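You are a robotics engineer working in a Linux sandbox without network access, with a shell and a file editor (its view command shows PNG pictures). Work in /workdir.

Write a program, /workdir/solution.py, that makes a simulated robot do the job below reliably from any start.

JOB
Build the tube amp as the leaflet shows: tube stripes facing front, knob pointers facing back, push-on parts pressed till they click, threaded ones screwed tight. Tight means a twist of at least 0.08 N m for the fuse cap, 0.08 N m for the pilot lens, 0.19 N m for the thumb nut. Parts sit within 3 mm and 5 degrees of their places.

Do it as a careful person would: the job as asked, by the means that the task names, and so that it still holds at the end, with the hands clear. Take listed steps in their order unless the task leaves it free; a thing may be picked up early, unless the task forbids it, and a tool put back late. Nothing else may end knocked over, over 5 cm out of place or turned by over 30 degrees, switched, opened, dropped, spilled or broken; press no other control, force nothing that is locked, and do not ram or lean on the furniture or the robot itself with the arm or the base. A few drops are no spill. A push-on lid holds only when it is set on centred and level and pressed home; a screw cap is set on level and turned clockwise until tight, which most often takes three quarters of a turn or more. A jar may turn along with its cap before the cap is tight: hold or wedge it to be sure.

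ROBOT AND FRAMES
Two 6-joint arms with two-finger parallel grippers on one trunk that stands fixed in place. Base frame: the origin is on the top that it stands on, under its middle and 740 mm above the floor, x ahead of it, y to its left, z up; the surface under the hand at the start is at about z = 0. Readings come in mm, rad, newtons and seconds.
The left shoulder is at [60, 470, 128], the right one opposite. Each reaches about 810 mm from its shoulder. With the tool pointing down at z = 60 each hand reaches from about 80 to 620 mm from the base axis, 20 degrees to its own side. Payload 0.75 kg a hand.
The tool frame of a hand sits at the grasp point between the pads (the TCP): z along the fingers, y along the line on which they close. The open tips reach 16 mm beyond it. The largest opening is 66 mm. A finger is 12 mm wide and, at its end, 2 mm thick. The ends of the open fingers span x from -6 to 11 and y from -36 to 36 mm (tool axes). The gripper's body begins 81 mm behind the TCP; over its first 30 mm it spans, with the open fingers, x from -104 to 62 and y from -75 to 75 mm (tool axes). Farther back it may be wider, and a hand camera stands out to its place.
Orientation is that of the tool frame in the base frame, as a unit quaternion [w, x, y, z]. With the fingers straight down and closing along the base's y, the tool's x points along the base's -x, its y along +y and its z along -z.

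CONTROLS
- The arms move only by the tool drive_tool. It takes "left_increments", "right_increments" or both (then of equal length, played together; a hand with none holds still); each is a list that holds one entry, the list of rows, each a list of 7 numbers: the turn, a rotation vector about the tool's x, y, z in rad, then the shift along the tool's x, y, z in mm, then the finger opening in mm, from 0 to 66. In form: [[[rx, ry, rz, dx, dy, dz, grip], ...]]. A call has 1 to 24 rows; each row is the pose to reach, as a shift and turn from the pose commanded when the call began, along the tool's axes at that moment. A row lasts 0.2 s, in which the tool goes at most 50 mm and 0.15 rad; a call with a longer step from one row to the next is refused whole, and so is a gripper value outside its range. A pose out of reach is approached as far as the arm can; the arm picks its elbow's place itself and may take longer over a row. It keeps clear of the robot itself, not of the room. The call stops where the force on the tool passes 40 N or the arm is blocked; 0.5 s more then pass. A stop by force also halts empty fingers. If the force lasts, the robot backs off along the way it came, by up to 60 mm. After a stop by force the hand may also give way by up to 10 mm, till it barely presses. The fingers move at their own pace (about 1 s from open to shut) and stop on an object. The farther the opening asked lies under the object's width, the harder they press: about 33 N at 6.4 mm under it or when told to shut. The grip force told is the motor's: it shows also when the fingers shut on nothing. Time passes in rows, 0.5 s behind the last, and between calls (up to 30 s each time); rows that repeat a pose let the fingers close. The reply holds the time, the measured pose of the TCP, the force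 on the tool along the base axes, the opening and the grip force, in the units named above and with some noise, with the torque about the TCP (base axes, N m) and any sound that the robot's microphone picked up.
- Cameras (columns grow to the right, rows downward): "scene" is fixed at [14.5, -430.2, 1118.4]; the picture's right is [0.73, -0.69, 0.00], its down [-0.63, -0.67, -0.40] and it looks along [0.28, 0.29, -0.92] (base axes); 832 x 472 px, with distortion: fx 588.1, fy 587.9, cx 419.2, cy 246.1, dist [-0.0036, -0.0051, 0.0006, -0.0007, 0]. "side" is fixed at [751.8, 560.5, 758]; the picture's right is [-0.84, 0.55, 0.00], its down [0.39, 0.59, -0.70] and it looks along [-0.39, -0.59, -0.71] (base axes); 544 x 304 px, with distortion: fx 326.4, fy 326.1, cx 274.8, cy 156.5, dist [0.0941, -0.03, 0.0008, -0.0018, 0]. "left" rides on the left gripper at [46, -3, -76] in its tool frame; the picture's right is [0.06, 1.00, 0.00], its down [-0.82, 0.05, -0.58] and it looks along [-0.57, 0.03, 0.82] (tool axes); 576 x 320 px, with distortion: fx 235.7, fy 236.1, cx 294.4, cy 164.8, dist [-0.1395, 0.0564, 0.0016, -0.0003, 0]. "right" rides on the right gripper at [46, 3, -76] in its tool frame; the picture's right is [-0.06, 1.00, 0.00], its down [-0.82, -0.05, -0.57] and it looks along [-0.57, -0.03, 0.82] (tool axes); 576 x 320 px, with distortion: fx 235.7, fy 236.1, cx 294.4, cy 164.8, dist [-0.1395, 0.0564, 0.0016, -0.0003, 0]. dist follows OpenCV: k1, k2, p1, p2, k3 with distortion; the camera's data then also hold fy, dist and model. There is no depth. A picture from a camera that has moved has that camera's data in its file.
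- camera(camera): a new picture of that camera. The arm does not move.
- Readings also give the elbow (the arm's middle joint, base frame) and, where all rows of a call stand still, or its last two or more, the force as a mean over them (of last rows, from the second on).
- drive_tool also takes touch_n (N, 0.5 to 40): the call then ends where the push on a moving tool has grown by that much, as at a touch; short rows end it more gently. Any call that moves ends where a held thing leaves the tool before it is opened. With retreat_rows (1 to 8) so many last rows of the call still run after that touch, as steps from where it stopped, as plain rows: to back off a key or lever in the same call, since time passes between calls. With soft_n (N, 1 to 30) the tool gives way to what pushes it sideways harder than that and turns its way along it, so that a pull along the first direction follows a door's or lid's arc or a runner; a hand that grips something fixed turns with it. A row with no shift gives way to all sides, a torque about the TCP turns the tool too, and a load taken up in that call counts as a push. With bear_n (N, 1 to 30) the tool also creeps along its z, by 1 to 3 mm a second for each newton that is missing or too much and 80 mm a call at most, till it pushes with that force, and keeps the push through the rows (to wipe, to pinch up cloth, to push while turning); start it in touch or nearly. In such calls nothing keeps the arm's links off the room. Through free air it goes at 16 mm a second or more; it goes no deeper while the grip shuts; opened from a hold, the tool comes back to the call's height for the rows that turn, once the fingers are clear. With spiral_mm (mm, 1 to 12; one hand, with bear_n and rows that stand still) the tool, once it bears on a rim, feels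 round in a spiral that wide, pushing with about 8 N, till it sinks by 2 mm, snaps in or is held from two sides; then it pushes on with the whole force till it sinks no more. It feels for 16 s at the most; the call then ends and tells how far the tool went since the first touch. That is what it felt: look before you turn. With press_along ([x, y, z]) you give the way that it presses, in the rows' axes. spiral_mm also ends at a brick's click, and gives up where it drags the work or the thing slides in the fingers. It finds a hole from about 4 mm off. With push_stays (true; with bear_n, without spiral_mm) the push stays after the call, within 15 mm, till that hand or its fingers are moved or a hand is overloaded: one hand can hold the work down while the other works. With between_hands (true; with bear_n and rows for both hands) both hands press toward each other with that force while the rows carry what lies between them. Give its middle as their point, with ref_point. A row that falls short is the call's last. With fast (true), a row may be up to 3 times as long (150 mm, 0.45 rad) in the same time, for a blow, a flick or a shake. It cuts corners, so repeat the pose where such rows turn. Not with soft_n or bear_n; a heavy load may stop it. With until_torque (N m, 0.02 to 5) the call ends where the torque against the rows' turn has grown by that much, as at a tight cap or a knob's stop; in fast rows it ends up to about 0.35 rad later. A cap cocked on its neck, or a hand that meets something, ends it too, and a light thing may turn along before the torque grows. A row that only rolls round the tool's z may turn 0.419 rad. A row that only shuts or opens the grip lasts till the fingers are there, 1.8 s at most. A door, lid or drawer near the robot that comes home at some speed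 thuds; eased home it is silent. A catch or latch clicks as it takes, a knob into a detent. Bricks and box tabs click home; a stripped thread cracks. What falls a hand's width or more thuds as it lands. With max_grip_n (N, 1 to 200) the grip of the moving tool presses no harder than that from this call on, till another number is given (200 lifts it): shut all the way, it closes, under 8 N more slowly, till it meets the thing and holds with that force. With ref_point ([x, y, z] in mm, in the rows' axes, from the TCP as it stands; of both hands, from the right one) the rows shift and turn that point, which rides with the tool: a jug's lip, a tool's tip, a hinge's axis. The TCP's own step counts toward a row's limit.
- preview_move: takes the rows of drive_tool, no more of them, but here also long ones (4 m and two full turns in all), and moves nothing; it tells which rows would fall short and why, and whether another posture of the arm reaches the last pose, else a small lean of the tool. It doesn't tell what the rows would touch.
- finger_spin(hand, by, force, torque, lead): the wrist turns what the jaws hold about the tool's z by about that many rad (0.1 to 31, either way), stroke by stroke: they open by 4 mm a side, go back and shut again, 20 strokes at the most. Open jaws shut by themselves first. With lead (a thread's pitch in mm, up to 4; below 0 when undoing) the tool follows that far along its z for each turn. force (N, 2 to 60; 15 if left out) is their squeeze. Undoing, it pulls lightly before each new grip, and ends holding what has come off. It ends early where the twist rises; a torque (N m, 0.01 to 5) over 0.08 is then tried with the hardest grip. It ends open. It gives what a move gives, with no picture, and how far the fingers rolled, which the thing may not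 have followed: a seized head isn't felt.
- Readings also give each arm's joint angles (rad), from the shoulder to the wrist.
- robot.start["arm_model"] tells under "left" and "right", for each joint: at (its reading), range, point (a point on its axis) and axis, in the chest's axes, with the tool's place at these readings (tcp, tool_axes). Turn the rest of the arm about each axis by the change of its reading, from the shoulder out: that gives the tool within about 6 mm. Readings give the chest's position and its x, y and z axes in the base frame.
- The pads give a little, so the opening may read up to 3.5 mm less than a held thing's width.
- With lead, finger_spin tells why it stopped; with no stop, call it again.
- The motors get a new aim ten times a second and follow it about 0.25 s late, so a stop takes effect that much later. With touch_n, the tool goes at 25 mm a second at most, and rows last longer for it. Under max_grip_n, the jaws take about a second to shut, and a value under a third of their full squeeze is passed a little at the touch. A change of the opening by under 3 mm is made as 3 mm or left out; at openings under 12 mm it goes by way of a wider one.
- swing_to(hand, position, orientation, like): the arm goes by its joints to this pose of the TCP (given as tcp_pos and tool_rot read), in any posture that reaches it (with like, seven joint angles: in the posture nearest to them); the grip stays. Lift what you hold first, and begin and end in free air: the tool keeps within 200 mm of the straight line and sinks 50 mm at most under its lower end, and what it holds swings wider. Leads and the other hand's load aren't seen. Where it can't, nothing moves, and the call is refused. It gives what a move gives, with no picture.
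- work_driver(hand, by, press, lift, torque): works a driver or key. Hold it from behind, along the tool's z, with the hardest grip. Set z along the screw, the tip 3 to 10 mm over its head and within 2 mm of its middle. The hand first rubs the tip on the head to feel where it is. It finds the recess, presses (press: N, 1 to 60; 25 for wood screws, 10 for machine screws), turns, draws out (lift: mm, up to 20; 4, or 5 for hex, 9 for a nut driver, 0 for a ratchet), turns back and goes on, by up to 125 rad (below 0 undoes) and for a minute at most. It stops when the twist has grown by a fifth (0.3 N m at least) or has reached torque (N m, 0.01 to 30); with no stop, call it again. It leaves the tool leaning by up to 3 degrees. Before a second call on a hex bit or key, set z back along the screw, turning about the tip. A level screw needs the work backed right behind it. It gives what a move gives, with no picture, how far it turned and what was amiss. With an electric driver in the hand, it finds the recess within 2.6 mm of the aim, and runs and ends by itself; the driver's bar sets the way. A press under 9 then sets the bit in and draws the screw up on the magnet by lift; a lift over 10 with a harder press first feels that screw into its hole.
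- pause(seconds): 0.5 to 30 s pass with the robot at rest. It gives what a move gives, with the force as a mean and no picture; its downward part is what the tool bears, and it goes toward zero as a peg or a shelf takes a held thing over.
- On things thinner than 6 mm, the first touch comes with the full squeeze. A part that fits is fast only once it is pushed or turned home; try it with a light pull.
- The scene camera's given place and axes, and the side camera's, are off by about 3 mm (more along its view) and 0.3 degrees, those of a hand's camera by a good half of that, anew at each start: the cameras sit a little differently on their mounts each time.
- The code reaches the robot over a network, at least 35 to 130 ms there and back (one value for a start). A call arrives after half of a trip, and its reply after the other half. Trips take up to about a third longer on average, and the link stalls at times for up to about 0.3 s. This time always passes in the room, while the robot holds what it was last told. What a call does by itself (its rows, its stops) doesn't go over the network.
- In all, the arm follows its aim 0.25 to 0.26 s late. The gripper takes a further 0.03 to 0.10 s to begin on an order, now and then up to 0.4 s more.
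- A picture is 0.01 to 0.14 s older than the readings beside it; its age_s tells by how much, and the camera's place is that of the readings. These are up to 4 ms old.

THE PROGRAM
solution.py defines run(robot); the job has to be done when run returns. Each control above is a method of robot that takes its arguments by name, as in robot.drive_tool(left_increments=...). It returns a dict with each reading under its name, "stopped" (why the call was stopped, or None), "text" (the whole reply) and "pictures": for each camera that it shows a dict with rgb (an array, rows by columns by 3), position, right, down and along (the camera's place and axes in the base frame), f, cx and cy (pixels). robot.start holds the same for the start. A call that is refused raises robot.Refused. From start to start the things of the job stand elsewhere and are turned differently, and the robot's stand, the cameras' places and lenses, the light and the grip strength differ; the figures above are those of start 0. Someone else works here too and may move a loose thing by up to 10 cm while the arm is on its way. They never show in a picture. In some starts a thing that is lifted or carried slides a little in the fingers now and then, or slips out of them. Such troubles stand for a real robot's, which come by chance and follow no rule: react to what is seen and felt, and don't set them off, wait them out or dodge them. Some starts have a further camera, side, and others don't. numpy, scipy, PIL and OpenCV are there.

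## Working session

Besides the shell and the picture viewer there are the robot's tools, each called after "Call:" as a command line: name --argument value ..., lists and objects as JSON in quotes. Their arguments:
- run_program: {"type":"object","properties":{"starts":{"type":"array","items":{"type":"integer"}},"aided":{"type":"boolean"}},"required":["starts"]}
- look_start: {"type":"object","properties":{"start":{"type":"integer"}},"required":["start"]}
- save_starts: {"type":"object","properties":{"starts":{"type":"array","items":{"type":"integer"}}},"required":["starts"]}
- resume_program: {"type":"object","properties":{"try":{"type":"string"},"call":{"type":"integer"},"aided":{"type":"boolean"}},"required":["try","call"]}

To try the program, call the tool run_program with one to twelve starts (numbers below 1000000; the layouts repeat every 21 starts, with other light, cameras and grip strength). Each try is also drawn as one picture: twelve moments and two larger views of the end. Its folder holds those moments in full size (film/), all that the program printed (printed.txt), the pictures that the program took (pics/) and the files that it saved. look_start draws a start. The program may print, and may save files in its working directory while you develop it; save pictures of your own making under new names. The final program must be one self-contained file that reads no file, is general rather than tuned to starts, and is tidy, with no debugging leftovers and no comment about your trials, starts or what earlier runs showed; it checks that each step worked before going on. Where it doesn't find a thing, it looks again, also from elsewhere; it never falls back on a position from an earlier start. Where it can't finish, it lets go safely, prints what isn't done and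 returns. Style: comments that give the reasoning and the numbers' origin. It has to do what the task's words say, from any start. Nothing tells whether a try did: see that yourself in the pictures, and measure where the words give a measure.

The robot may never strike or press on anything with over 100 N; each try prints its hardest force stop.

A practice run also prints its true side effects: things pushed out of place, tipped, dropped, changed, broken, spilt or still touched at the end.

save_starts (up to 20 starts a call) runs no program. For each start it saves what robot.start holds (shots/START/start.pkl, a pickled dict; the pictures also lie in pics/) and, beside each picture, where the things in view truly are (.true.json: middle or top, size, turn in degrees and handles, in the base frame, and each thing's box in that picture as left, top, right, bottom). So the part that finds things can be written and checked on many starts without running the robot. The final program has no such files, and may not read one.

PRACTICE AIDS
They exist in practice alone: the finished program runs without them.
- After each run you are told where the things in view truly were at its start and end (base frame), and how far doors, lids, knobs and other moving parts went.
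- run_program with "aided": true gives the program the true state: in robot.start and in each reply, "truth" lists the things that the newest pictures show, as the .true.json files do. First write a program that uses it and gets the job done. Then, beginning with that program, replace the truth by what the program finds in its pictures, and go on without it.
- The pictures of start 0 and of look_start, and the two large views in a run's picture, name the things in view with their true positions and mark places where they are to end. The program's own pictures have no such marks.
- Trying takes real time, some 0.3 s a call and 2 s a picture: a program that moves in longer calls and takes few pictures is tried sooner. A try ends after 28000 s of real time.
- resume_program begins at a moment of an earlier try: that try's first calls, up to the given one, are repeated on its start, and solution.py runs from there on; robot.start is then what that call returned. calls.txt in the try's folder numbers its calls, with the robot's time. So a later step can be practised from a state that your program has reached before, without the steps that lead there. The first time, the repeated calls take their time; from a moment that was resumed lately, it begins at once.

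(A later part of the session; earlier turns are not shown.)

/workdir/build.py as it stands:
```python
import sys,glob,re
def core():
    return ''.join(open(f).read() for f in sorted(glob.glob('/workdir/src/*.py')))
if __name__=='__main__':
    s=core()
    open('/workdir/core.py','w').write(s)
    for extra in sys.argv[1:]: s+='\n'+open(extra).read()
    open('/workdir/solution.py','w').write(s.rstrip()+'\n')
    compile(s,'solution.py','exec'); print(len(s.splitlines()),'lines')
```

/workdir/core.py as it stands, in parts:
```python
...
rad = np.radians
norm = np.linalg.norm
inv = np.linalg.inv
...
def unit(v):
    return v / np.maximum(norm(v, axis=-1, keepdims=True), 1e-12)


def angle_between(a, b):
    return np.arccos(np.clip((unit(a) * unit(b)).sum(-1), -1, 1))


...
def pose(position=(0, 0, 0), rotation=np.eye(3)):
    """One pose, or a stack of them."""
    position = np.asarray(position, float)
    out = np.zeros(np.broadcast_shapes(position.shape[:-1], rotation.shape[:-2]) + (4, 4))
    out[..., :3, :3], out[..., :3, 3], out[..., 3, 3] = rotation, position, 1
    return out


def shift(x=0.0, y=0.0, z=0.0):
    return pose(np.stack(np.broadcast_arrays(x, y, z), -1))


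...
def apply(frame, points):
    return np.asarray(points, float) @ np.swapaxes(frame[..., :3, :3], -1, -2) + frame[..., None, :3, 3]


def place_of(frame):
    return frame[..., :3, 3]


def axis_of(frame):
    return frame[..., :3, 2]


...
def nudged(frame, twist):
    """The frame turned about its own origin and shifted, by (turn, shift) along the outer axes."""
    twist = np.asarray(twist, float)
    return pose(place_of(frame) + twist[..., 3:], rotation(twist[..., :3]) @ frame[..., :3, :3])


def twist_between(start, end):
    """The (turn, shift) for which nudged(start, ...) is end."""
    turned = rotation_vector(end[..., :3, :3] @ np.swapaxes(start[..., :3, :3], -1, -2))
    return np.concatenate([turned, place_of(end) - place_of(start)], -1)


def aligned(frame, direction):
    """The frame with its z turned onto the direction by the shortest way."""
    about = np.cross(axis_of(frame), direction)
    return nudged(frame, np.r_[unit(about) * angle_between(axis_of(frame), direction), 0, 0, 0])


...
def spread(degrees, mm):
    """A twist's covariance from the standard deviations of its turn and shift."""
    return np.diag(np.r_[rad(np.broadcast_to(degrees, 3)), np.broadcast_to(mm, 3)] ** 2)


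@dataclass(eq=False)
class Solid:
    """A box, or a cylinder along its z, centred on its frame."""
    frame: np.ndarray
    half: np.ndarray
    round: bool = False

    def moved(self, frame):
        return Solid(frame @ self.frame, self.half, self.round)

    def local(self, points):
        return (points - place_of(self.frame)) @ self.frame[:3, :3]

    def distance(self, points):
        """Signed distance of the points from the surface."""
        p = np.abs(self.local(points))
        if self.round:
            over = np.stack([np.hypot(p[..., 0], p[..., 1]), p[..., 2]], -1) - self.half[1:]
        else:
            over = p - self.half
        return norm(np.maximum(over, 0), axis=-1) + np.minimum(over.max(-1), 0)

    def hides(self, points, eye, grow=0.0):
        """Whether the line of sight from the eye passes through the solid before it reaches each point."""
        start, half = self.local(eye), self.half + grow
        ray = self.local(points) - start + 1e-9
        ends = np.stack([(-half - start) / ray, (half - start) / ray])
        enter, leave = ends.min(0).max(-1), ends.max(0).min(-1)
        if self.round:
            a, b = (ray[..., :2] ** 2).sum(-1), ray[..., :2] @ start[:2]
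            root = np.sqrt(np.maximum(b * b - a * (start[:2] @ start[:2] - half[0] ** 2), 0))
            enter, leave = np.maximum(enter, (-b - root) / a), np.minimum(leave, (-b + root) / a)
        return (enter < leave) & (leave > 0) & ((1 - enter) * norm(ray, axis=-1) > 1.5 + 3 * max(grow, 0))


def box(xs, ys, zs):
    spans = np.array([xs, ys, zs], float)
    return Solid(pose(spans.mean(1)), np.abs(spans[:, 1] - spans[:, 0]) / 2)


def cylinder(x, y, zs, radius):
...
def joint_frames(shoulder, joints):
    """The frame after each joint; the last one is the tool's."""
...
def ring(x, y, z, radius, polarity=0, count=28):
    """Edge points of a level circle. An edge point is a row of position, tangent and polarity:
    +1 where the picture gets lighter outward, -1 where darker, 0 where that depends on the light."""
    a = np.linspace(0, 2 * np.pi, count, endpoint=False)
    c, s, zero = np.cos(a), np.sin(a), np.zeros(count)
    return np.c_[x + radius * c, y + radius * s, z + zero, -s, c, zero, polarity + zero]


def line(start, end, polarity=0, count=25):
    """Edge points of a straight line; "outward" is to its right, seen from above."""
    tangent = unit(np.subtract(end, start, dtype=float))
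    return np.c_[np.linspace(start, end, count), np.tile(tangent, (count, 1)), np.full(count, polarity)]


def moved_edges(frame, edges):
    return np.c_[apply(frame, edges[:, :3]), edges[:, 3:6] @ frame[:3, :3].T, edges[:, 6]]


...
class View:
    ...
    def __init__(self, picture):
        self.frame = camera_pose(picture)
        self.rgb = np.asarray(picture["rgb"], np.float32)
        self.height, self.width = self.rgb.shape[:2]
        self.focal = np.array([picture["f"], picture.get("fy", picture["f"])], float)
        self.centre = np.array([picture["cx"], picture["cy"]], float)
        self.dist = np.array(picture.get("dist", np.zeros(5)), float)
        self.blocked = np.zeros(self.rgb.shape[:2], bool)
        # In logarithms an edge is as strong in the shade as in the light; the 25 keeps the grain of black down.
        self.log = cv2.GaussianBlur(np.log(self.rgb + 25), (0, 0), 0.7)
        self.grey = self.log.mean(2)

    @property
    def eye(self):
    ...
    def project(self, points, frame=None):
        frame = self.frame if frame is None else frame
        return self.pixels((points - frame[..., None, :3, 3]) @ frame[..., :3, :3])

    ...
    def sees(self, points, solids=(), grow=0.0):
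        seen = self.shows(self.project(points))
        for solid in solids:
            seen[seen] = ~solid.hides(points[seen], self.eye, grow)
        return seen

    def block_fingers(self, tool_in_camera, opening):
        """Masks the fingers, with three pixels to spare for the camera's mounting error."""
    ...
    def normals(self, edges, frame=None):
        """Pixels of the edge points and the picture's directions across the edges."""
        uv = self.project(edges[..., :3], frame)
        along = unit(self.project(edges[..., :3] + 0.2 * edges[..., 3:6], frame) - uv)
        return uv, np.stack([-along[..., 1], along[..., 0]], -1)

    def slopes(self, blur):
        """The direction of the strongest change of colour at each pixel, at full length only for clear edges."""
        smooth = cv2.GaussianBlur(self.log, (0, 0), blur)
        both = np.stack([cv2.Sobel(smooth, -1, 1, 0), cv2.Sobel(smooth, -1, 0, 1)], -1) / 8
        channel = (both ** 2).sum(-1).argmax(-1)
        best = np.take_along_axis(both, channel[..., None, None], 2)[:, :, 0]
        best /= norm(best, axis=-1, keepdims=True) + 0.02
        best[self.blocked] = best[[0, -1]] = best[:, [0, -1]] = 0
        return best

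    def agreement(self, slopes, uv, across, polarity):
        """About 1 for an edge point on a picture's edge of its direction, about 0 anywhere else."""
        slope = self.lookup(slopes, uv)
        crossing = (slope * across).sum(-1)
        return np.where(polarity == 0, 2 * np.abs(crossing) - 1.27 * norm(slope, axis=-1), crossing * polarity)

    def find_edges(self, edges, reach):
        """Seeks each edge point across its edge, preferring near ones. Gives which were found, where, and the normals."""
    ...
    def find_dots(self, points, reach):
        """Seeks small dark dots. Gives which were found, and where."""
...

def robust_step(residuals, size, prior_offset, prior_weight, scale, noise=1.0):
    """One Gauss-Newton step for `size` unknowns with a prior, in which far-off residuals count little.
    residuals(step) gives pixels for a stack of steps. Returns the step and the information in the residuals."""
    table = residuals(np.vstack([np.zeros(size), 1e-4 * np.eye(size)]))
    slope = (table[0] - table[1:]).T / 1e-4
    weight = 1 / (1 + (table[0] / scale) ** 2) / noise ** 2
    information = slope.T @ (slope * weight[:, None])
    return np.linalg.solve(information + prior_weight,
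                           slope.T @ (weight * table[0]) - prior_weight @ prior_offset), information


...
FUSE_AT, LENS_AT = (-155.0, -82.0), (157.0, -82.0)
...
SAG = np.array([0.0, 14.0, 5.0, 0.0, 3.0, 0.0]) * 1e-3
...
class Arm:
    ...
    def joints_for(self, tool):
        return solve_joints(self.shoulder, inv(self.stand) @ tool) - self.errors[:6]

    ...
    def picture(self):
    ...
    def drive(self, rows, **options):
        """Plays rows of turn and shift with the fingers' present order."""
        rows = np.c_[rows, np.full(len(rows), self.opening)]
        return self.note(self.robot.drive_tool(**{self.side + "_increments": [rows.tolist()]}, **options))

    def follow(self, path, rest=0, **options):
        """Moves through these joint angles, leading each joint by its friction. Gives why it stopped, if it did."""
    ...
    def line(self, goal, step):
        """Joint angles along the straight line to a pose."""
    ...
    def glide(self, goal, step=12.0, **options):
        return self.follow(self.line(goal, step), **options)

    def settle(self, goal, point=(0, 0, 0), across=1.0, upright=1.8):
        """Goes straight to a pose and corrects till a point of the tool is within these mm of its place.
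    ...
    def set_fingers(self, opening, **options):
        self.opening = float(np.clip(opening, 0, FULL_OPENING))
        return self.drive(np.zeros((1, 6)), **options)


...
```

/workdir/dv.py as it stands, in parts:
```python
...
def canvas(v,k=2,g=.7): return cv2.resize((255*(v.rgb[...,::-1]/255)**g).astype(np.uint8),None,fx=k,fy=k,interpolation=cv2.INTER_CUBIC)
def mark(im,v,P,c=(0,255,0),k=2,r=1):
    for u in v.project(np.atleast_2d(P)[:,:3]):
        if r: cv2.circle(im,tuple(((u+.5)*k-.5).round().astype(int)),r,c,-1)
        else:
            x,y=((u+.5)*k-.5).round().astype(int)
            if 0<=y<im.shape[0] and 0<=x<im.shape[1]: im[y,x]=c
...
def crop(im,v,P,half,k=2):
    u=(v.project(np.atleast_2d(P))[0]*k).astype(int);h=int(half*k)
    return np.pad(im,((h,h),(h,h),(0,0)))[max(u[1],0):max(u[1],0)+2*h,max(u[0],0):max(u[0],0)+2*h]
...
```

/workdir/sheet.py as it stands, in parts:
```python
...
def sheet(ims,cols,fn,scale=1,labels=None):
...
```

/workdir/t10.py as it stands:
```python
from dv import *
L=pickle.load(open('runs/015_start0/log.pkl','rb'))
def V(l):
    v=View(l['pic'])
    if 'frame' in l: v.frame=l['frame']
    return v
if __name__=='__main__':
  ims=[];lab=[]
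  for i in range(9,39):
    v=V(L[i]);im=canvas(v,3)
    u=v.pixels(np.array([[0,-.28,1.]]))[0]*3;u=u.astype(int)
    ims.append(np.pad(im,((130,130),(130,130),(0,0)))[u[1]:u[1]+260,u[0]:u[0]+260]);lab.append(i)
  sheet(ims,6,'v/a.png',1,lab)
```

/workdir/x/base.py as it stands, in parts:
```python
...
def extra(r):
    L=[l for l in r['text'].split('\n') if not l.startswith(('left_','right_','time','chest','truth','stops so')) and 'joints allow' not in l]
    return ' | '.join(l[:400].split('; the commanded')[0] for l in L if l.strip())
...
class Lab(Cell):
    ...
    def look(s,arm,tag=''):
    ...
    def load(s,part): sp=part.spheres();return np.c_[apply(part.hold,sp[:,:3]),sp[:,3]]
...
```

View /workdir/v/a.png

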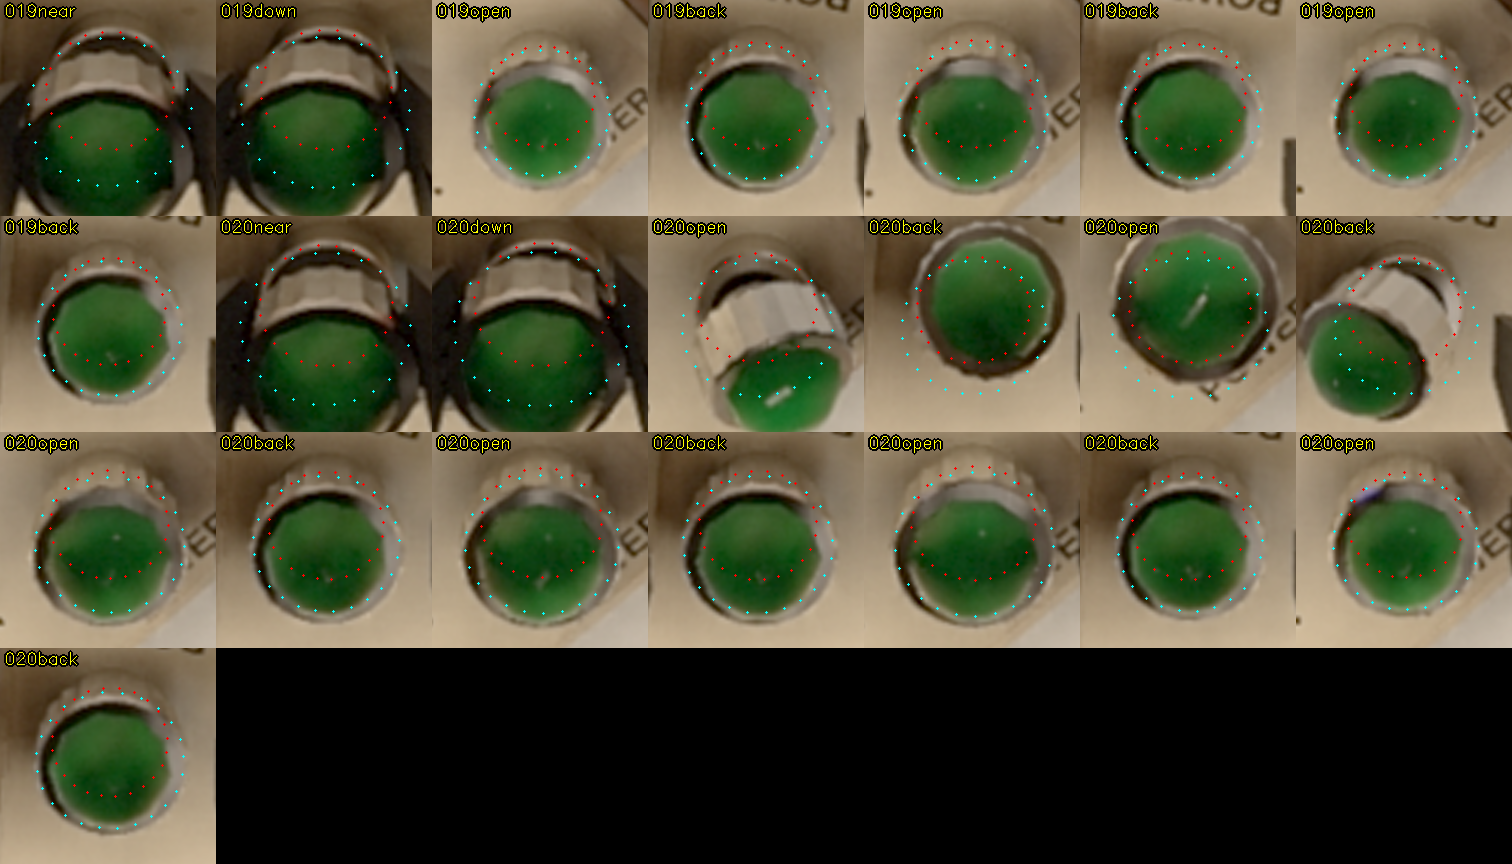

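```bash
cd /workdir && mkdir -p old && cp -r src old/src_v1 && cp core.py old/core_v1.py && python3 - <<'E'
s=open('src/c_view.py').read()
# cached slopes
s=s.replace('''        self.grey = self.log.mean(2)
''','''        self.grey = self.log.mean(2)
        self.known_slopes = {}
''')
s=s.replace('''        smooth = cv2.GaussianBlur(self.log, (0, 0), blur)
        both = np.stack([cv2.Sobel(smooth, -1, 1, 0), cv2.Sobel(smooth, -1, 0, 1)], -1) / 8
        channel = (both ** 2).sum(-1).argmax(-1)
        best = np.take_along_axis(both, channel[..., None, None], 2)[:, :, 0]
        best /= norm(best, axis=-1, keepdims=True) + 0.02
        best[self.blocked] = best[[0, -1]] = best[:, [0, -1]] = 0
        return best
''','''        if blur not in self.known_slopes:
            smooth = cv2.GaussianBlur(self.log, (0, 0), blur)
            both = np.stack([cv2.Sobel(smooth, -1, 1, 0), cv2.Sobel(smooth, -1, 0, 1)], -1) / 8
            channel = (both ** 2).sum(-1).argmax(-1)
            best = np.take_along_axis(both, channel[..., None, None], 2)[:, :, 0]
            best /= norm(best, axis=-1, keepdims=True) + 0.02
            best[self.blocked] = best[[0, -1]] = best[:, [0, -1]] = 0
            self.known_slopes[blur] = best
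        return self.known_slopes[blur]
''')
s=s.replace('''def robust_step(''','''def robust_step(''')
s+='''@dataclass
class Fit:
    frame: np.ndarray
    information: np.ndarray  # what the picture alone tells on the frame's twist
    hits: int  # marks that lie on the picture's own
    share: float


def fit(view, shape, prior, covariance, solids=()):
    """Moves a shape from its prior pose till its edges and dots meet the picture's. None if too little of it is in view."""
    def visible(frame):
        edges, dots = shape.marks(apply(inv(frame), [view.eye])[0])
        places = apply(frame, dots)
        near = norm(places - view.eye, axis=1) < 1.25 * view.focal[0]  # farther dots are under 2 px
        return edges[view.sees(apply(frame, edges[:, :3]), solids)], dots[near & view.sees(places, solids)]

    def cameras(frame, twists):
        return inv(nudged(frame, twists)) @ view.frame

    weight, (edges, dots) = inv(covariance), visible(prior)
    if len(edges) < 20:
        return None

    # The less is known, the more poses are drawn from the prior; each is also slid across the picture.
    some = edges[::1 + len(edges) // 200]
    draws = np.random.default_rng(0).multivariate_normal(np.zeros(6), covariance, 300)
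    blur = np.median(np.std(view.project(some[:, :3], cameras(prior, draws[:30])), axis=0).max(-1))
    draws = np.vstack([np.zeros(6), draws[:int(np.clip(blur ** 2, 0, 300))]])
    reach = int(np.clip(2 * blur, 4, 12)) // 2 * 2
    slides, starts = np.mgrid[-reach:reach + 1:2, -reach:reach + 1:2].reshape(2, -1).T, []
    for draw, uv, across in zip(draws, *view.normals(some, cameras(prior, draws))):
        score = view.agreement(view.slopes(1.3), uv + slides[:, None], across, some[:, 6]).mean(-1)
        starts.append((score.max(), nudged(prior, draw), uv + slides[score.argmax()]))

    fits = []
    for _, frame, wanted in sorted(starts, key=lambda start: -start[0])[:4]:
        step, _ = robust_step(lambda d: (wanted - view.project(some[:, :3], cameras(frame, d))).reshape(len(d), -1),
                              6, twist_between(prior, frame), weight, 1e3)
        frame = nudged(frame, step)
        for reach in (4, 3, 2, 2):
            edges, dots = visible(frame)
            if len(edges) < 20:
                break
            on_edge, edge_uv, across = view.find_edges(moved_edges(frame, edges), reach)
            on_dot, dot_uv = view.find_dots(apply(frame, dots), min(reach, 3)) if len(dots) else ([], np.zeros((0, 2)))

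            def residuals(d):
                frames = cameras(frame, d)
                return np.hstack([((edge_uv - view.project(edges[on_edge, :3], frames)) * across).sum(-1),
                                  1.5 * (dot_uv - view.project(dots[on_dot], frames)).reshape(len(d), -1)])
            for _ in range(3):
                step, information = robust_step(residuals, 6, twist_between(prior, frame), weight, 0.3 * reach)
                frame = nudged(frame, step)
        else:
            hits = int((np.abs(residuals(np.zeros((1, 6)))) < 0.8).sum())
            fits.append(Fit(frame, information, hits, hits / (len(edges) + 2 * len(dots))))
    return max(fits, key=lambda found: found.hits, default=None)


'''
open('src/c_view.py','w').write(s)
E
cat > src/d_parts.py <<'E'
# ------------------------------------------------------------------------------------------------
# The loose parts' shapes
# ------------------------------------------------------------------------------------------------

class Turned:
    """A shape that is round about its z. Its origin is the middle of its lower end."""

    def __init__(self, outline, rims, glass=None):
        self.outline = np.array(outline, float)  # z and radius of what is opaque, from the bottom up
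        self.walls = [(*low, *high) for low, high in zip(self.outline, self.outline[1:]) if high[0] - low[0] > 1.4]
        if glass:
            self.walls.append((glass[0], glass[2], glass[1], glass[2]))
        self.rims = np.vstack([ring(0, 0, z, radius, 0, int(8 + 2.4 * radius)) for z, radius in rims])
        self.height = self.outline[-1, 0]

    def covers(self, points, eye):
        """Whether the shape hides these points of its own from the eye."""
        ray = points[:, None] + unit(eye - points)[:, None] * np.geomspace(1, 70, 16)[:, None]
        radius = np.interp(ray[..., 2], *self.outline.T)
        return ((np.hypot(ray[..., 0], ray[..., 1]) < radius - 0.2) & (np.abs(ray[..., 2] - self.height / 2) < self.height / 2)).any(1)

    def marks(self, eye):
        """The rims, and the lines along which the sight grazes the walls."""
        edges = [self.rims]
        for z0, r0, z1, r1 in self.walls:
            graze = (r0 + (r1 - r0) / (z1 - z0) * (eye[2] - z0)) / np.hypot(*eye[:2])
            for side in (-1, 1) * int(abs(graze) < 1):
                a = np.arctan2(eye[1], eye[0]) + side * np.arccos(graze)
                out, count = np.array([np.cos(a), np.sin(a), 0]), int(np.ceil((z1 - z0) / 2.5))
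                edges.append(line(r0 * out + z0 * Z, r1 * out + z1 * Z, 0, 2 * count + 1)[1::2])
        edges = np.vstack(edges)
        return edges[~self.covers(edges[:, :3], eye)], np.zeros((0, 3))


E
python3 build.py; cat > t15.py <<'E'
# multi-view shape fit
from t10 import *
from scipy.optimize import least_squares
def shapefit(name,make,p0,F,views,solids=(),show=None,k=3,half=45):
    p=np.array(p0,float);Fs=[F]*len(views);n=len(p)
    for it,reach in enumerate((3,2,2,1.5,1.5,1.5)):
        sh=make(*p);obs=[]
        for i,v in enumerate(views):
            f=fit(v,sh,F,spread(1.5,1.5 if it==0 else .8),solids)
            if f: Fs[i]=f.frame
        # observed edge pixels with normals; model points are matched by index with fixed visibility
        def allmarks(sh,eye):
            cv=sh.covers;sh.covers=lambda P,e:np.zeros(len(P),bool);E=sh.marks(eye)[0];sh.covers=cv;return E
        for v,G in zip(views,Fs):
            eye=apply(inv(G),[v.eye])[0];E=allmarks(sh,eye);vis=~sh.covers(E[:,:3],eye)&v.sees(apply(G,E[:,:3]),solids)
            on,uv,ac=v.find_edges(moved_edges(G,E[vis]),reach);E=E[vis][on]
            # derivative of each point wrt. shape parameters (nearest point of the perturbed shape)
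            D=[]
            for j in range(n):
                q=p.copy();q[j]+=1e-4;E0=allmarks(sh,eye);E1=allmarks(make(*q),eye)
                D.append(((E1-E0)[vis][on][:,:3]/1e-4) if E1.shape==E0.shape else 0*E[:,:3])
            obs.append((E[:,:3],np.array(D),uv,ac))
        def res(x):
            dp,w,dv=x[:n],x[n:n+6],x[n+6:].reshape(-1,6);r=[dp*.15,w[2:3]*100]
            for v,(P,D,uv,ac),d in zip(views,obs,dv):
                r.append(((uv-v.project(apply(nudged(nudged(F,w),d),P+np.tensordot(dp,D,1))))*ac).sum(1));r.append(d/np.r_[[rad(.2)]*3,[.5]*3]*.5)
            return np.concatenate(r)
        x=least_squares(res,np.zeros(n+6+6*len(views)),loss='soft_l1',f_scale=.4,x_scale=np.r_[np.ones(n),np.tile([.02]*3+[1]*3,len(views)+1)],max_nfev=12).x
        p=p+x[:n];F=nudged(F,x[n:n+6])
    sh=make(*p);print(name,p.round(1),'at',place_of(F),'axis',axis_of(F))
    ims=[];lab=[]
    for v in views:
        f=fit(v,sh,F,spread(1,1),solids);im=canvas(v,k,.6)
        if f is None: continue
        E=sh.marks(apply(inv(f.frame),[v.eye])[0])[0];mark(im,v,apply(f.frame,E[:,:3]),(255,255,0),k,1);ims.append(crop(im,v,apply(F,[[0,0,sh.height/2]]),half,k));lab.append(f'{f.share:.2f} {norm(place_of(f.frame)-place_of(F)):.1f}')
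    return ims,lab
if __name__=='__main__':
    VS=lambda a,b:[V(L[i]) for i in range(a,b)];I=[];B=[]
    def add(r): I.extend(r[0]);B.extend(r[1])
    add(shapefit('nut',lambda h,r,rh,z0:Turned([(0,7),(z0,7),(z0,r),(h,r)],[(z0,r),(h,r),(h,rh)]),[14,13,3,4],shift(186.35,-317.2,0),VS(21,27),half=42))
    add(shapefit('lens',lambda z0,z1,r,rd,h,r2:Turned([(0,6),(z0,6),(z0,r),(z1,r),(z1,rd),(z1+(h-z1)*.45,rd*.88),(z1+(h-z1)*.8,r2),(h,0)],[(z0,r),(z1,r),(z1,rd)]),[7,16.3,12,9.5,23,5.3],shift(330.5,-371.75,8),VS(9,15),half=42))
    add(shapefit('knob',lambda r0,z0,r1,r2,h:Turned([(0,r0),(z0,r0),(z0,r1),(h,r2)],[(0,r0),(z0,r0),(h,r2)]),[11,3,9.3,9,18],shift(255.5,-327.7,8),VS(33,39),half=42))
    add(shapefit('fuse',lambda rf,z0,z1,r,a,b:Turned([(0,rf),(z0,rf),(z0,r),(z1,r)],[(0,rf),(a,rf),(b,rf),(z0,r),(z1,r)]),[2.7,21.5,35,12,4.5,17],aligned(shift(384.8,-305,13.6),np.array([-.3,16.7,-.5])),VS(27,33),half=42))
    sheet(I,6,'v/a.png',1,B)
E
python3 t15.py
```

```text
837 lines
nut [14.1 12.8  3.1  4.3] at [ 186.21 -317.64    0.31] axis [0.02 0.04 1.  ]
lens [ 5.3 16.5 11.7  9.  24.1  6.2] at [ 330.46 -371.74    9.59] axis [0. 0. 1.]
knob [12.5  0.  10.9 10.3 17. ] at [ 255.4  -327.37    8.92] axis [0.01 0.01 1.  ]
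fuse [ 3.  21.3 34.9 12.1  3.6 17. ] at [ 384.54 -304.4    12.27] axis [-0.01  1.    0.02]
```

View /workdir/v/a.png

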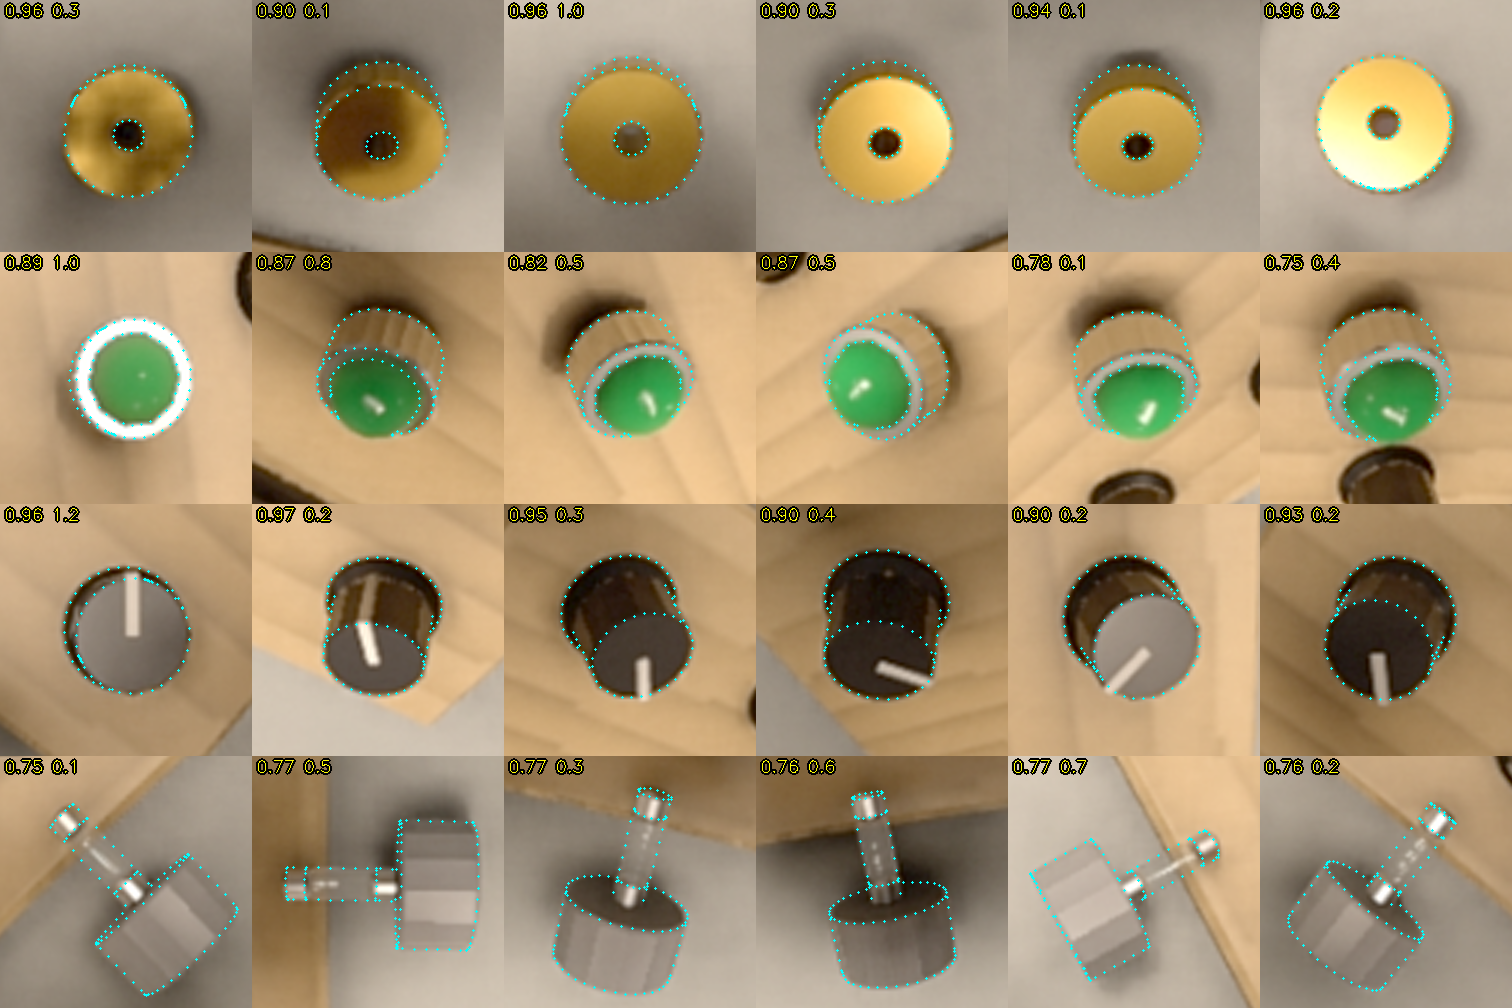

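```bash
cd /workdir && cat > src/d_parts.py <<'E'
# ------------------------------------------------------------------------------------------------
# The loose parts' shapes
# ------------------------------------------------------------------------------------------------

class Turned:
    """A shape that is round about its z. Its origin is the middle of its lower end."""

    def __init__(self, outline, rims, bends=(), glass=None):
        """Outline, rims and bends are pairs of z and radius. The outline bounds what is opaque, from the
        bottom up. Rims always show as edges; bends, the soft corners of a dome, only where the sight grazes them."""
        self.outline = np.array(outline, float)
        self.height = self.outline[-1, 0]
        self.walls = [(*low, *high) for low, high in zip(self.outline, self.outline[1:]) if high[0] - low[0] > 1.4]
        if glass:
            self.walls.append((glass[0], glass[2], glass[1], glass[2]))
        self.rims, self.bends = (np.vstack([np.zeros((0, 7))] + [ring(0, 0, z, r, 0, int(8 + 2.4 * r)) for z, r in circles])
                                 for circles in (rims, bends))

    def facing(self, points, eye, dz=0.0):
        """Above zero where the wall dz higher than each point is turned toward the eye."""
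        z, radius = points[:, 2] + dz, np.hypot(points[:, 0], points[:, 1])
        slope = (np.interp(z + 0.01, *self.outline.T) - np.interp(z - 0.01, *self.outline.T)) / 0.02
        return (unit(np.c_[points[:, :2], -slope * radius]) * unit(eye - points)).sum(1)

    def covers(self, points, eye):
        """Whether the shape hides these points of its own from the eye."""
        ray = points[:, None] + unit(eye - points)[:, None] * np.geomspace(1, 70, 16)[:, None]
        radius = np.interp(ray[..., 2], *self.outline.T, left=0, right=0)
        return (np.hypot(ray[..., 0], ray[..., 1]) < radius - 0.2).any(1)

    def marks(self, eye):
        """The edges that an eye at this place sees, and no dots."""
        grazed = self.facing(self.bends[:, :3], eye, -0.1) * self.facing(self.bends[:, :3], eye, 0.1) < 0
        edges = [self.rims, self.bends[grazed]]
        for z0, r0, z1, r1 in self.walls:
            graze = (r0 + (r1 - r0) / (z1 - z0) * (eye[2] - z0)) / np.hypot(*eye[:2])
            for side in (-1, 1) * int(abs(graze) < 1):
                a = np.arctan2(eye[1], eye[0]) + side * np.arccos(graze)
                out, count = np.array([np.cos(a), np.sin(a), 0]), int(np.ceil((z1 - z0) / 2.5))
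                edges.append(line(r0 * out + z0 * Z, r1 * out + z1 * Z, 0, 2 * count + 1)[1::2])
        edges = np.vstack(edges)
        return edges[~self.covers(edges[:, :3], eye)], np.zeros((0, 3))


E
python3 build.py; cat > t16.py <<'E'
from t15 import *
def lens(z0,z1,r,rd,h,r1,r2): 
    d=[(z1+(h-z1)*.35,r1),(z1+(h-z1)*.72,r2),(z1+(h-z1)*.93,r2*.55)];return Turned([(0,6),(z0,6),(z0,r),(z1,r),(z1,rd),*d,(h,0)],[(z0,r),(z1,r),(z1,rd)],d)
def small(rg,zm,rm,ra,za,rd,z1,r1,z2,r2,h):
    d=[(z1,r1),(z2,r2)];return Turned([(0,3),(zm,3),(zm,rm),(zm+.5,rm),(zm+.5,ra),(za,ra),(za,rd),*d,(h,0)],[(zm+.5,rm),(zm+.5,ra),(za,rd)],d,(7,za+2,rg))
def big(zb,rb,rg,zm,rm,ra,za,rd,z1,r1,z2,r2,h):
    d=[(z1,r1),(z2,r2)];return Turned([(0,4),(12,4),(12,rb),(zb,rb),(zb,8),(zm,8),(zm,rm),(zm+.5,rm),(zm+.5,ra),(za,ra),(za,rd),*d,(h,0)],[(zb,rb),(zm+.5,rm),(zm+.5,ra),(za,rd)],d,(zb,za+2,rg))
def shield(r0,z0,r1,z1,r2,h,rh,ri): return Turned([(0,r0),(z0,r0),(z0+3,r1),(z1,r1),(h,r2)],[(0,r0),(0,ri),(h,r2),(h,rh)],[(z1,r1)])
def cap(r,h,rd,r2): return Turned([(0,r2),(1,r),(h-1,r),(h,r2)],[(h,rd)],[(0,r2),(1,r),(h-1,r),(h,r2)])
if __name__=='__main__':
    VS=lambda a,b:[V(L[i]) for i in range(a,b)];I=[];B=[]
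    def add(r): I.extend(r[0]);B.extend(r[1])
    add(shapefit('lens',lens,[7,18,11.7,9,26,8.3,6],shift(330.5,-371.75,8),VS(9,15),half=42))
    add(shapefit('small',small,[10.5,13.5,9,5.2,43,9.6,47,9.3,51.5,6.3,55],shift(244,307,9.5),VS(65,71),k=2,half=63))
    add(shapefit('power',big,[32,16,14.5,41,13,7.3,79,13.6,84,13,89,9,92],shift(308,183,9.5),VS(71,77),k=1,half=126))
    add(shapefit('rect',big,[32,16,14.5,41,13,7.3,71,13.6,76,13,81,9,84],shift(308,307,9.5),VS(77,83),k=1,half=126))
    add(shapefit('shield',shield,[15,10,14.3,60.5,13.5,62,6.5,13.5],shift(372,183,7.5),VS(89,95),k=1,half=126))
    sheet(I,6,'v/a.png',1,B)
E
python3 t16.py
```

```text
847 lines
lens [ 7.3 18.5 11.7  9.1 24.6  8.3  7.3] at [ 330.34 -371.78    7.64] axis [0.   0.01 1.  ]
small [10.5 14.   9.3  5.1 43.6 10.3 46.4 10.  50.8  7.6 54.7] at [244.26 308.25   9.5 ] axis [0.   0.01 1.  ]
power [36.9 15.3 14.2 42.2 13.   7.1 81.7 13.9 85.  13.1 88.4 11.  93. ] at [307.68 184.05   8.87] axis [-0.  0.  1.]
rect [31.5 15.6 14.3 40.  12.9  6.9 68.3 12.7 77.2 11.9 78.7 10.  82.4] at [307.56 308.07  11.06] axis [-0.    0.01  1.  ]
shield [14.8 10.  14.3 60.4 13.  62.7  6.7 13.5] at [371.46 184.11   7.59] axis [0. 0. 1.]
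```

View /workdir/v/a.png

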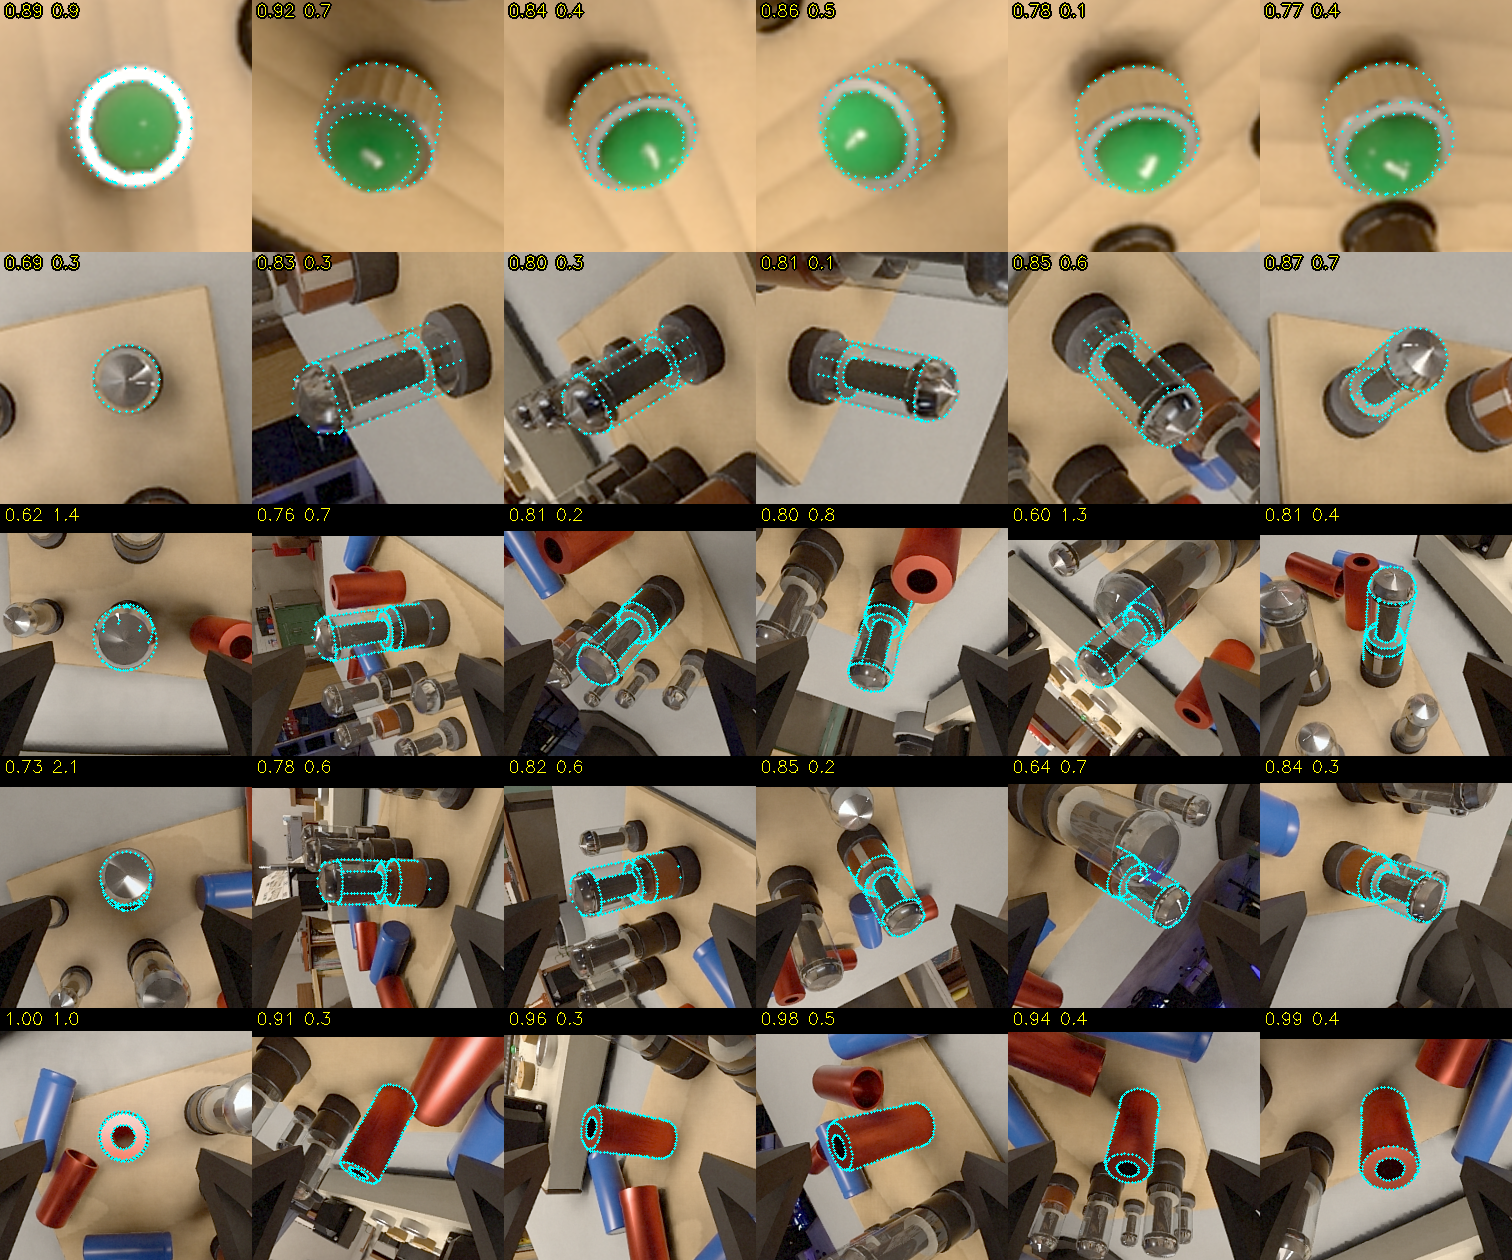

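```bash
cd /workdir && cat > t17.py <<'E'
from t16 import *
sh=lens(7,18,11.7,9.1,24.5,8.3,7)
for d in sys.argv[1:] if (sys:=__import__('sys')) else 0:
  L=pickle.load(open(glob.glob(f'runs/{d}*')[0]+'/log.pkl','rb'))
  for l in L:
    if l['tag'] in('hover','near','down','stroke','open','back'):
        v=V(l);v.block_fingers(inv(l['frame'])@l['tool'],l['width']);S=l['chassis']@shift(*LENS_AT)
        held=l['tag'] not in('open','back')
        F=pose(place_of(l['tool'])-[0,0,20]) if held else S@shift(0,0,60)
        f=fit(v,sh,F,spread(12,(3,3,4)));G=inv(S)@f.frame
        print(d,l['tag'],'bottom',place_of(G),'bezel',apply(G,[[0,0,12.5]])[0],'tilt',np.degrees(angle_between(axis_of(G),Z)).round(1),round(f.share,2),apply(inv(l['tool'])@f.frame,[[0,0,12.5]])[0] if held else '')
E
python3 t17.py 019 020
```

```text
019 hover bottom [ 0.88  2.72 85.2 ] bezel [ 0.81  2.63 97.7 ] tilt 0.5 0.81 [1.19 0.65 8.8 ]
019 near bottom [ 0.91  0.85 68.54] bezel [ 0.37  1.47 81.01] tilt 3.8 0.73 [0.67 0.5  9.93]
019 down bottom [ 1.19  1.37 66.24] bezel [ 0.96  0.99 78.74] tilt 2.1 0.82 [1.22 0.67 8.63]
019 stroke bottom [ 0.74  3.04 65.14] bezel [-0.35  2.23 77.57] tilt 6.2 0.77 [0.89 0.58 9.02]
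019 open bottom [ 0.28 -0.49 62.69] bezel [ 0.12  0.02 75.18] tilt 2.4 0.78 
019 back bottom [ 1.13  0.52 64.22] bezel [ 0.75 -0.52 76.67] tilt 5.1 0.69 
019 stroke bottom [ 0.16  0.37 61.43] bezel [-0.02  0.1  73.93] tilt 1.5 0.81 [3.06 0.56 9.99]
019 open bottom [ 0.32 -0.73 60.85] bezel [-0.   -0.37 73.34] tilt 2.2 0.77 
019 back bottom [ 0.65  0.32 60.03] bezel [-0.01  0.57 72.51] tilt 3.2 0.73 
019 stroke bottom [ 0.16  0.97 61.51] bezel [ 0.38  0.97 74.01] tilt 1.0 0.84 [1.84 0.54 8.01]
019 open bottom [ 0.38  0.62 61.08] bezel [ 0.32  0.41 73.58] tilt 1.0 0.76 
019 back bottom [ 0.84  0.03 60.57] bezel [-0.02 -0.28 73.03] tilt 4.2 0.8 
020 hover bottom [ 4.18  0.63 86.77] bezel [ 4.27  0.82 99.27] tilt 0.9 0.76 [-0.16  0.46  4.89]
020 near bottom [-0.82  0.75 67.01] bezel [-0.8   1.72 79.47] tilt 4.5 0.74 [-0.62  0.57  6.2 ]
020 down bottom [ 1.03  0.82 64.1 ] bezel [ 0.6   1.81 76.56] tilt 5.0 0.73 [-0.56  0.44  6.17]
020 stroke bottom [ 1.02  3.17 65.62] bezel [-0.4   2.04 77.98] tilt 8.4 0.73 [-0.19  0.53  3.93]
020 open bottom [ 0.15  0.28 64.78] bezel [-0.92 -4.86 76.12] tilt 24.9 0.74 
020 back bottom [-2.78 -3.13 59.7 ] bezel [-2.06 -5.29 71.99] tilt 10.5 0.82 
020 stroke bottom [ 0.72  2.7  58.39] bezel [ 1.97  3.14 70.82] tilt 6.1 0.75 [3.69 0.34 9.84]
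020 open bottom [ 3.23  0.62 61.01] bezel [ 4.88  3.04 73.16] tilt 13.6 0.86 
020 back bottom [ 0.16  0.05 62.7 ] bezel [ 4.59  3.43 73.89] tilt 26.5 0.77 
020 stroke bottom [ 0.63  0.32 60.65] bezel [ 0.1   0.3  73.14] tilt 2.4 0.79 [0.86 0.62 8.59]
020 open bottom [-0.01 -0.01 61.11] bezel [ 0.02  0.17 73.61] tilt 0.8 0.76 
020 back bottom [ 1.33 -0.16 60.81] bezel [ 0.2  -0.01 73.26] tilt 5.2 0.78 
020 stroke bottom [ 0.16  1.07 60.42] bezel [ 0.19  0.78 72.92] tilt 1.3 0.78 [2.6  0.51 6.68]
020 open bottom [-0.31  0.42 60.74] bezel [-0.14  0.32 73.24] tilt 0.9 0.73 
020 back bottom [ 0.1  -0.54 62.55] bezel [ 0.07 -1.04 75.04] tilt 2.3 0.77 
020 stroke bottom [ 0.6   1.42 59.38] bezel [ 0.2   0.72 71.85] tilt 3.7 0.78 [0.97 0.57 8.33]
020 open bottom [ 0.39  0.3  59.82] bezel [ 0.1   0.25 72.31] tilt 1.4 0.77 
020 back bottom [-0.22 -0.82 61.76] bezel [ 0.28 -0.95 74.25] tilt 2.3 0.74 
020 stroke bottom [ 0.05  0.63 59.86] bezel [ 0.31  0.75 72.36] tilt 1.3 0.92 [2.04 0.56 8.56]
020 open bottom [-0.3   1.05 60.1 ] bezel [ 0.31  0.75 72.59] tilt 3.2 0.76 
020 back bottom [ 1.16  0.19 58.46] bezel [ 0.02  0.13 70.91] tilt 5.2 0.78 
```

```bash
cd /workdir && cat > x/e6.py <<'E'
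def tq(a,tag,S=None):
    r=a.reply;T=np.array(r[a.side+'_wrist_torque']);Tr=joint_frames(a.shoulder,a.joints)[-1];print(f"  {tag}: p={place_of(a.tool)-(0 if S is None else np.r_[S[:2],0])} w={a.width} F={a.force} Tz={T@axis_of(Tr):.3f} q6={a.joints[5]:.2f} {extra(r)}")
def roll(a,ang,**kw):
    n=int(np.ceil(abs(ang)/.3));rows=np.zeros((n,6));rows[:,2]=np.linspace(0,ang,n+1)[1:];return a.drive(rows,**kw)
def loadcal(c,d):
    for a,(e,C) in zip(c.arms,[l for l in pickle.load(open(f'/workdir/runs/{d}/log.pkl','rb')) if 'err' in l][-1]['err']): a.errors,a.doubt=e,C
def run2(robot):
    c=Lab(robot);L,R=c.L,c.R;loadcal(c,'020_start0');s=apply(c.chassis,[(*LENS_AT,0)])[0];T=R.tool;T[:2,3]=s[:2];R.opening=0
    for k in range(5):
        for j in range(2): roll(R,2.05,bear_n=8,push_stays=True);tq(R,'roll',s)
        c.look(R,'stroke');R.friction=SAG.copy()
        R.opening=34;R.follow([R.joints]*3);R.glide(shift(0,0,15)@R.tool);c.look(R,'open')
        R.follow(np.linspace(R.joints,R.joints_for(shift(0,0,15)@T),20));R.settle(T,across=.7);R.set_fingers(0,max_grip_n=25);tq(R,'grip',s)
    for k in range(4): R.glide(shift(0,0,3)@R.tool);tq(R,'pull',s)
    c.look(R,'stroke')
E
python3 build.py x/base.py x/e6.py; tail -3 runs/020_start0/calls.txt
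```

```text
1002 lines
123 202.9 s drive_tool
124 203.8 s drive_tool
125 205.2 s drive_tool
```

Call:
resume_program --try "020_start0" --call 125 --aided true

```text
start 0: the program crashed; ended at 301 s after 62 calls; force stops 4, the hardest at 47 N; side effects: amp jewel is still touched; picture: runs/021_start0/film.png
truly, at the start (base frame, mm): amp chassis middle [307.0, -47.0, 90.0], turned 5.0 degrees; tube guard middle [351.0, -458.0, 24.0], turned -1.0 degrees; small tube middle [244.0, 307.0, 38.0], turned -90.0 degrees; tube shield middle [435.0, 213.0, 23.0], turned -47.0 degrees; small tube middle [244.0, 245.0, 38.0], turned -90.0 degrees; tube shield middle [427.0, 325.0, 23.0], turned 166.0 degrees; small tube middle [244.0, 183.0, 38.0], turned -90.0 degrees; tube shield middle [372.0, 183.0, 39.0], turned -90.0 degrees; power tube middle [308.0, 245.0, 56.0], turned -65.0 degrees; power tube middle [308.0, 183.0, 56.0], turned -125.0 degrees; rectifier tube middle [308.0, 307.0, 52.0], turned -75.0 degrees; filter capacitor middle [398.0, 279.0, 22.0], turned 79.0 degrees; filter capacitor middle [432.0, 157.0, 22.0], turned 144.0 degrees; amp knob middle [257.0, -329.0, 17.0], turned -141.0 degrees; amp knob middle [317.0, -330.0, 17.0], turned -61.0 degrees; amp knob middle [377.0, -330.0, 17.0], turned -21.0 degrees
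truly, at the end (base frame, mm): amp chassis middle [314.0, -43.0, 90.0], turned 8.0 degrees; tube guard middle [351.0, -458.0, 24.0], turned -1.0 degrees; small tube middle [244.0, 307.0, 38.0], turned -90.0 degrees; tube shield middle [435.0, 213.0, 23.0], turned -47.0 degrees; small tube middle [244.0, 245.0, 38.0], turned -90.0 degrees; tube shield middle [427.0, 325.0, 23.0], turned 166.0 degrees; small tube middle [244.0, 183.0, 38.0], turned -90.0 degrees; tube shield middle [372.0, 183.0, 39.0], turned -90.0 degrees; power tube middle [308.0, 245.0, 56.0], turned -65.0 degrees; power tube middle [308.0, 183.0, 56.0], turned -125.0 degrees; rectifier tube middle [308.0, 307.0, 52.0], turned -75.0 degrees; filter capacitor middle [398.0, 279.0, 22.0], turned 79.0 degrees; filter capacitor middle [432.0, 157.0, 22.0], turned 144.0 degrees; amp knob middle [257.0, -329.0, 17.0], turned -141.0 degrees; amp knob middle [317.0, -330.0, 17.0], turned -61.0 degrees; amp knob middle [377.0, -330.0, 17.0], turned -21.0 degrees
/workdir/runs/021_start0 True
  roll: p=[ 0.8 -0.6 81.6] w=23.8 F=[-4.1 -3.9 14.5] Tz=-0.160 q6=0.83 
  roll: p=[ 1.2  1.4 77.7] w=23.8 F=[ 1.7  1.6 10.5] Tz=-0.137 q6=2.88 
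  grip: p=[-0.2  0.4 82.1] w=23.4 F=[ 5.1  4.  -0.7] Tz=0.008 q6=-1.20 
  roll: p=[ 6.7 -1.4 79. ] w=23.4 F=[12.8  3.9 10.5] Tz=-0.422 q6=0.81 
  roll: p=[  2.1 -16.6  77.1] w=0.0 F=[-3.8 -3.2  1.1] Tz=-0.017 q6=2.35 stopped in row 7 (right hand): the force on the tool passed its limit at 42 N (the readings are from after the stop)
  grip: p=[ 6.3 -0.5 82.6] w=22.6 F=[21.5  9.6  0.9] Tz=0.122 q6=-1.20 
  roll: p=[-7.3 -6.8 83.3] w=0.0 F=[-5.7 -3.5  5.7] Tz=-0.002 q6=-0.19 stopped in row 6 (right hand): the held thing left the tool
  roll: p=[-12.7   2.1  82.9] w=0.0 F=[-7.7 -1.3  2. ] Tz=0.013 q6=1.84 
  grip: p=[ 9.  -1.4 84.2] w=20.3 F=[27.5  8.3  9.3] Tz=0.076 q6=-1.20 
  roll: p=[-5.4 -5.1 83.4] w=0.0 F=[-4.4 -4.3 -0.1] Tz=-0.017 q6=-0.26 stopped in row 5 (right hand): the held thing left the tool
  roll: p=[-10.9   4.3  82.7] w=0.0 F=[-4.1  3.5  6.5] Tz=-0.033 q6=1.77 
Traceback (most recent call last):
  File "solution.py", line 944, in run
    try: run2(robot)
         ~~~~^^^^^^^
  File "solution.py", line 1000, in run2
    R.follow(np.linspace(R.joints,R.joints_for(shift(0,0,15)@T),20));R.settle(T,across=.7);R.set_fingers(0,max_grip_n=25);tq(R,'grip',s)
                                                                     ~~~~~~~~^^^^^^^^^^^^^
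  File "solution.py", line 745, in settle
    raise Trouble(f"the {self.side} arm was stopped: {stopped}")
<run_path>.Trouble: the right arm was stopped: stopped in row 2 (right hand): the force on the tool passed its limit at 40 N (the readings are from after the stop); the commanded pose is now the measured one
```

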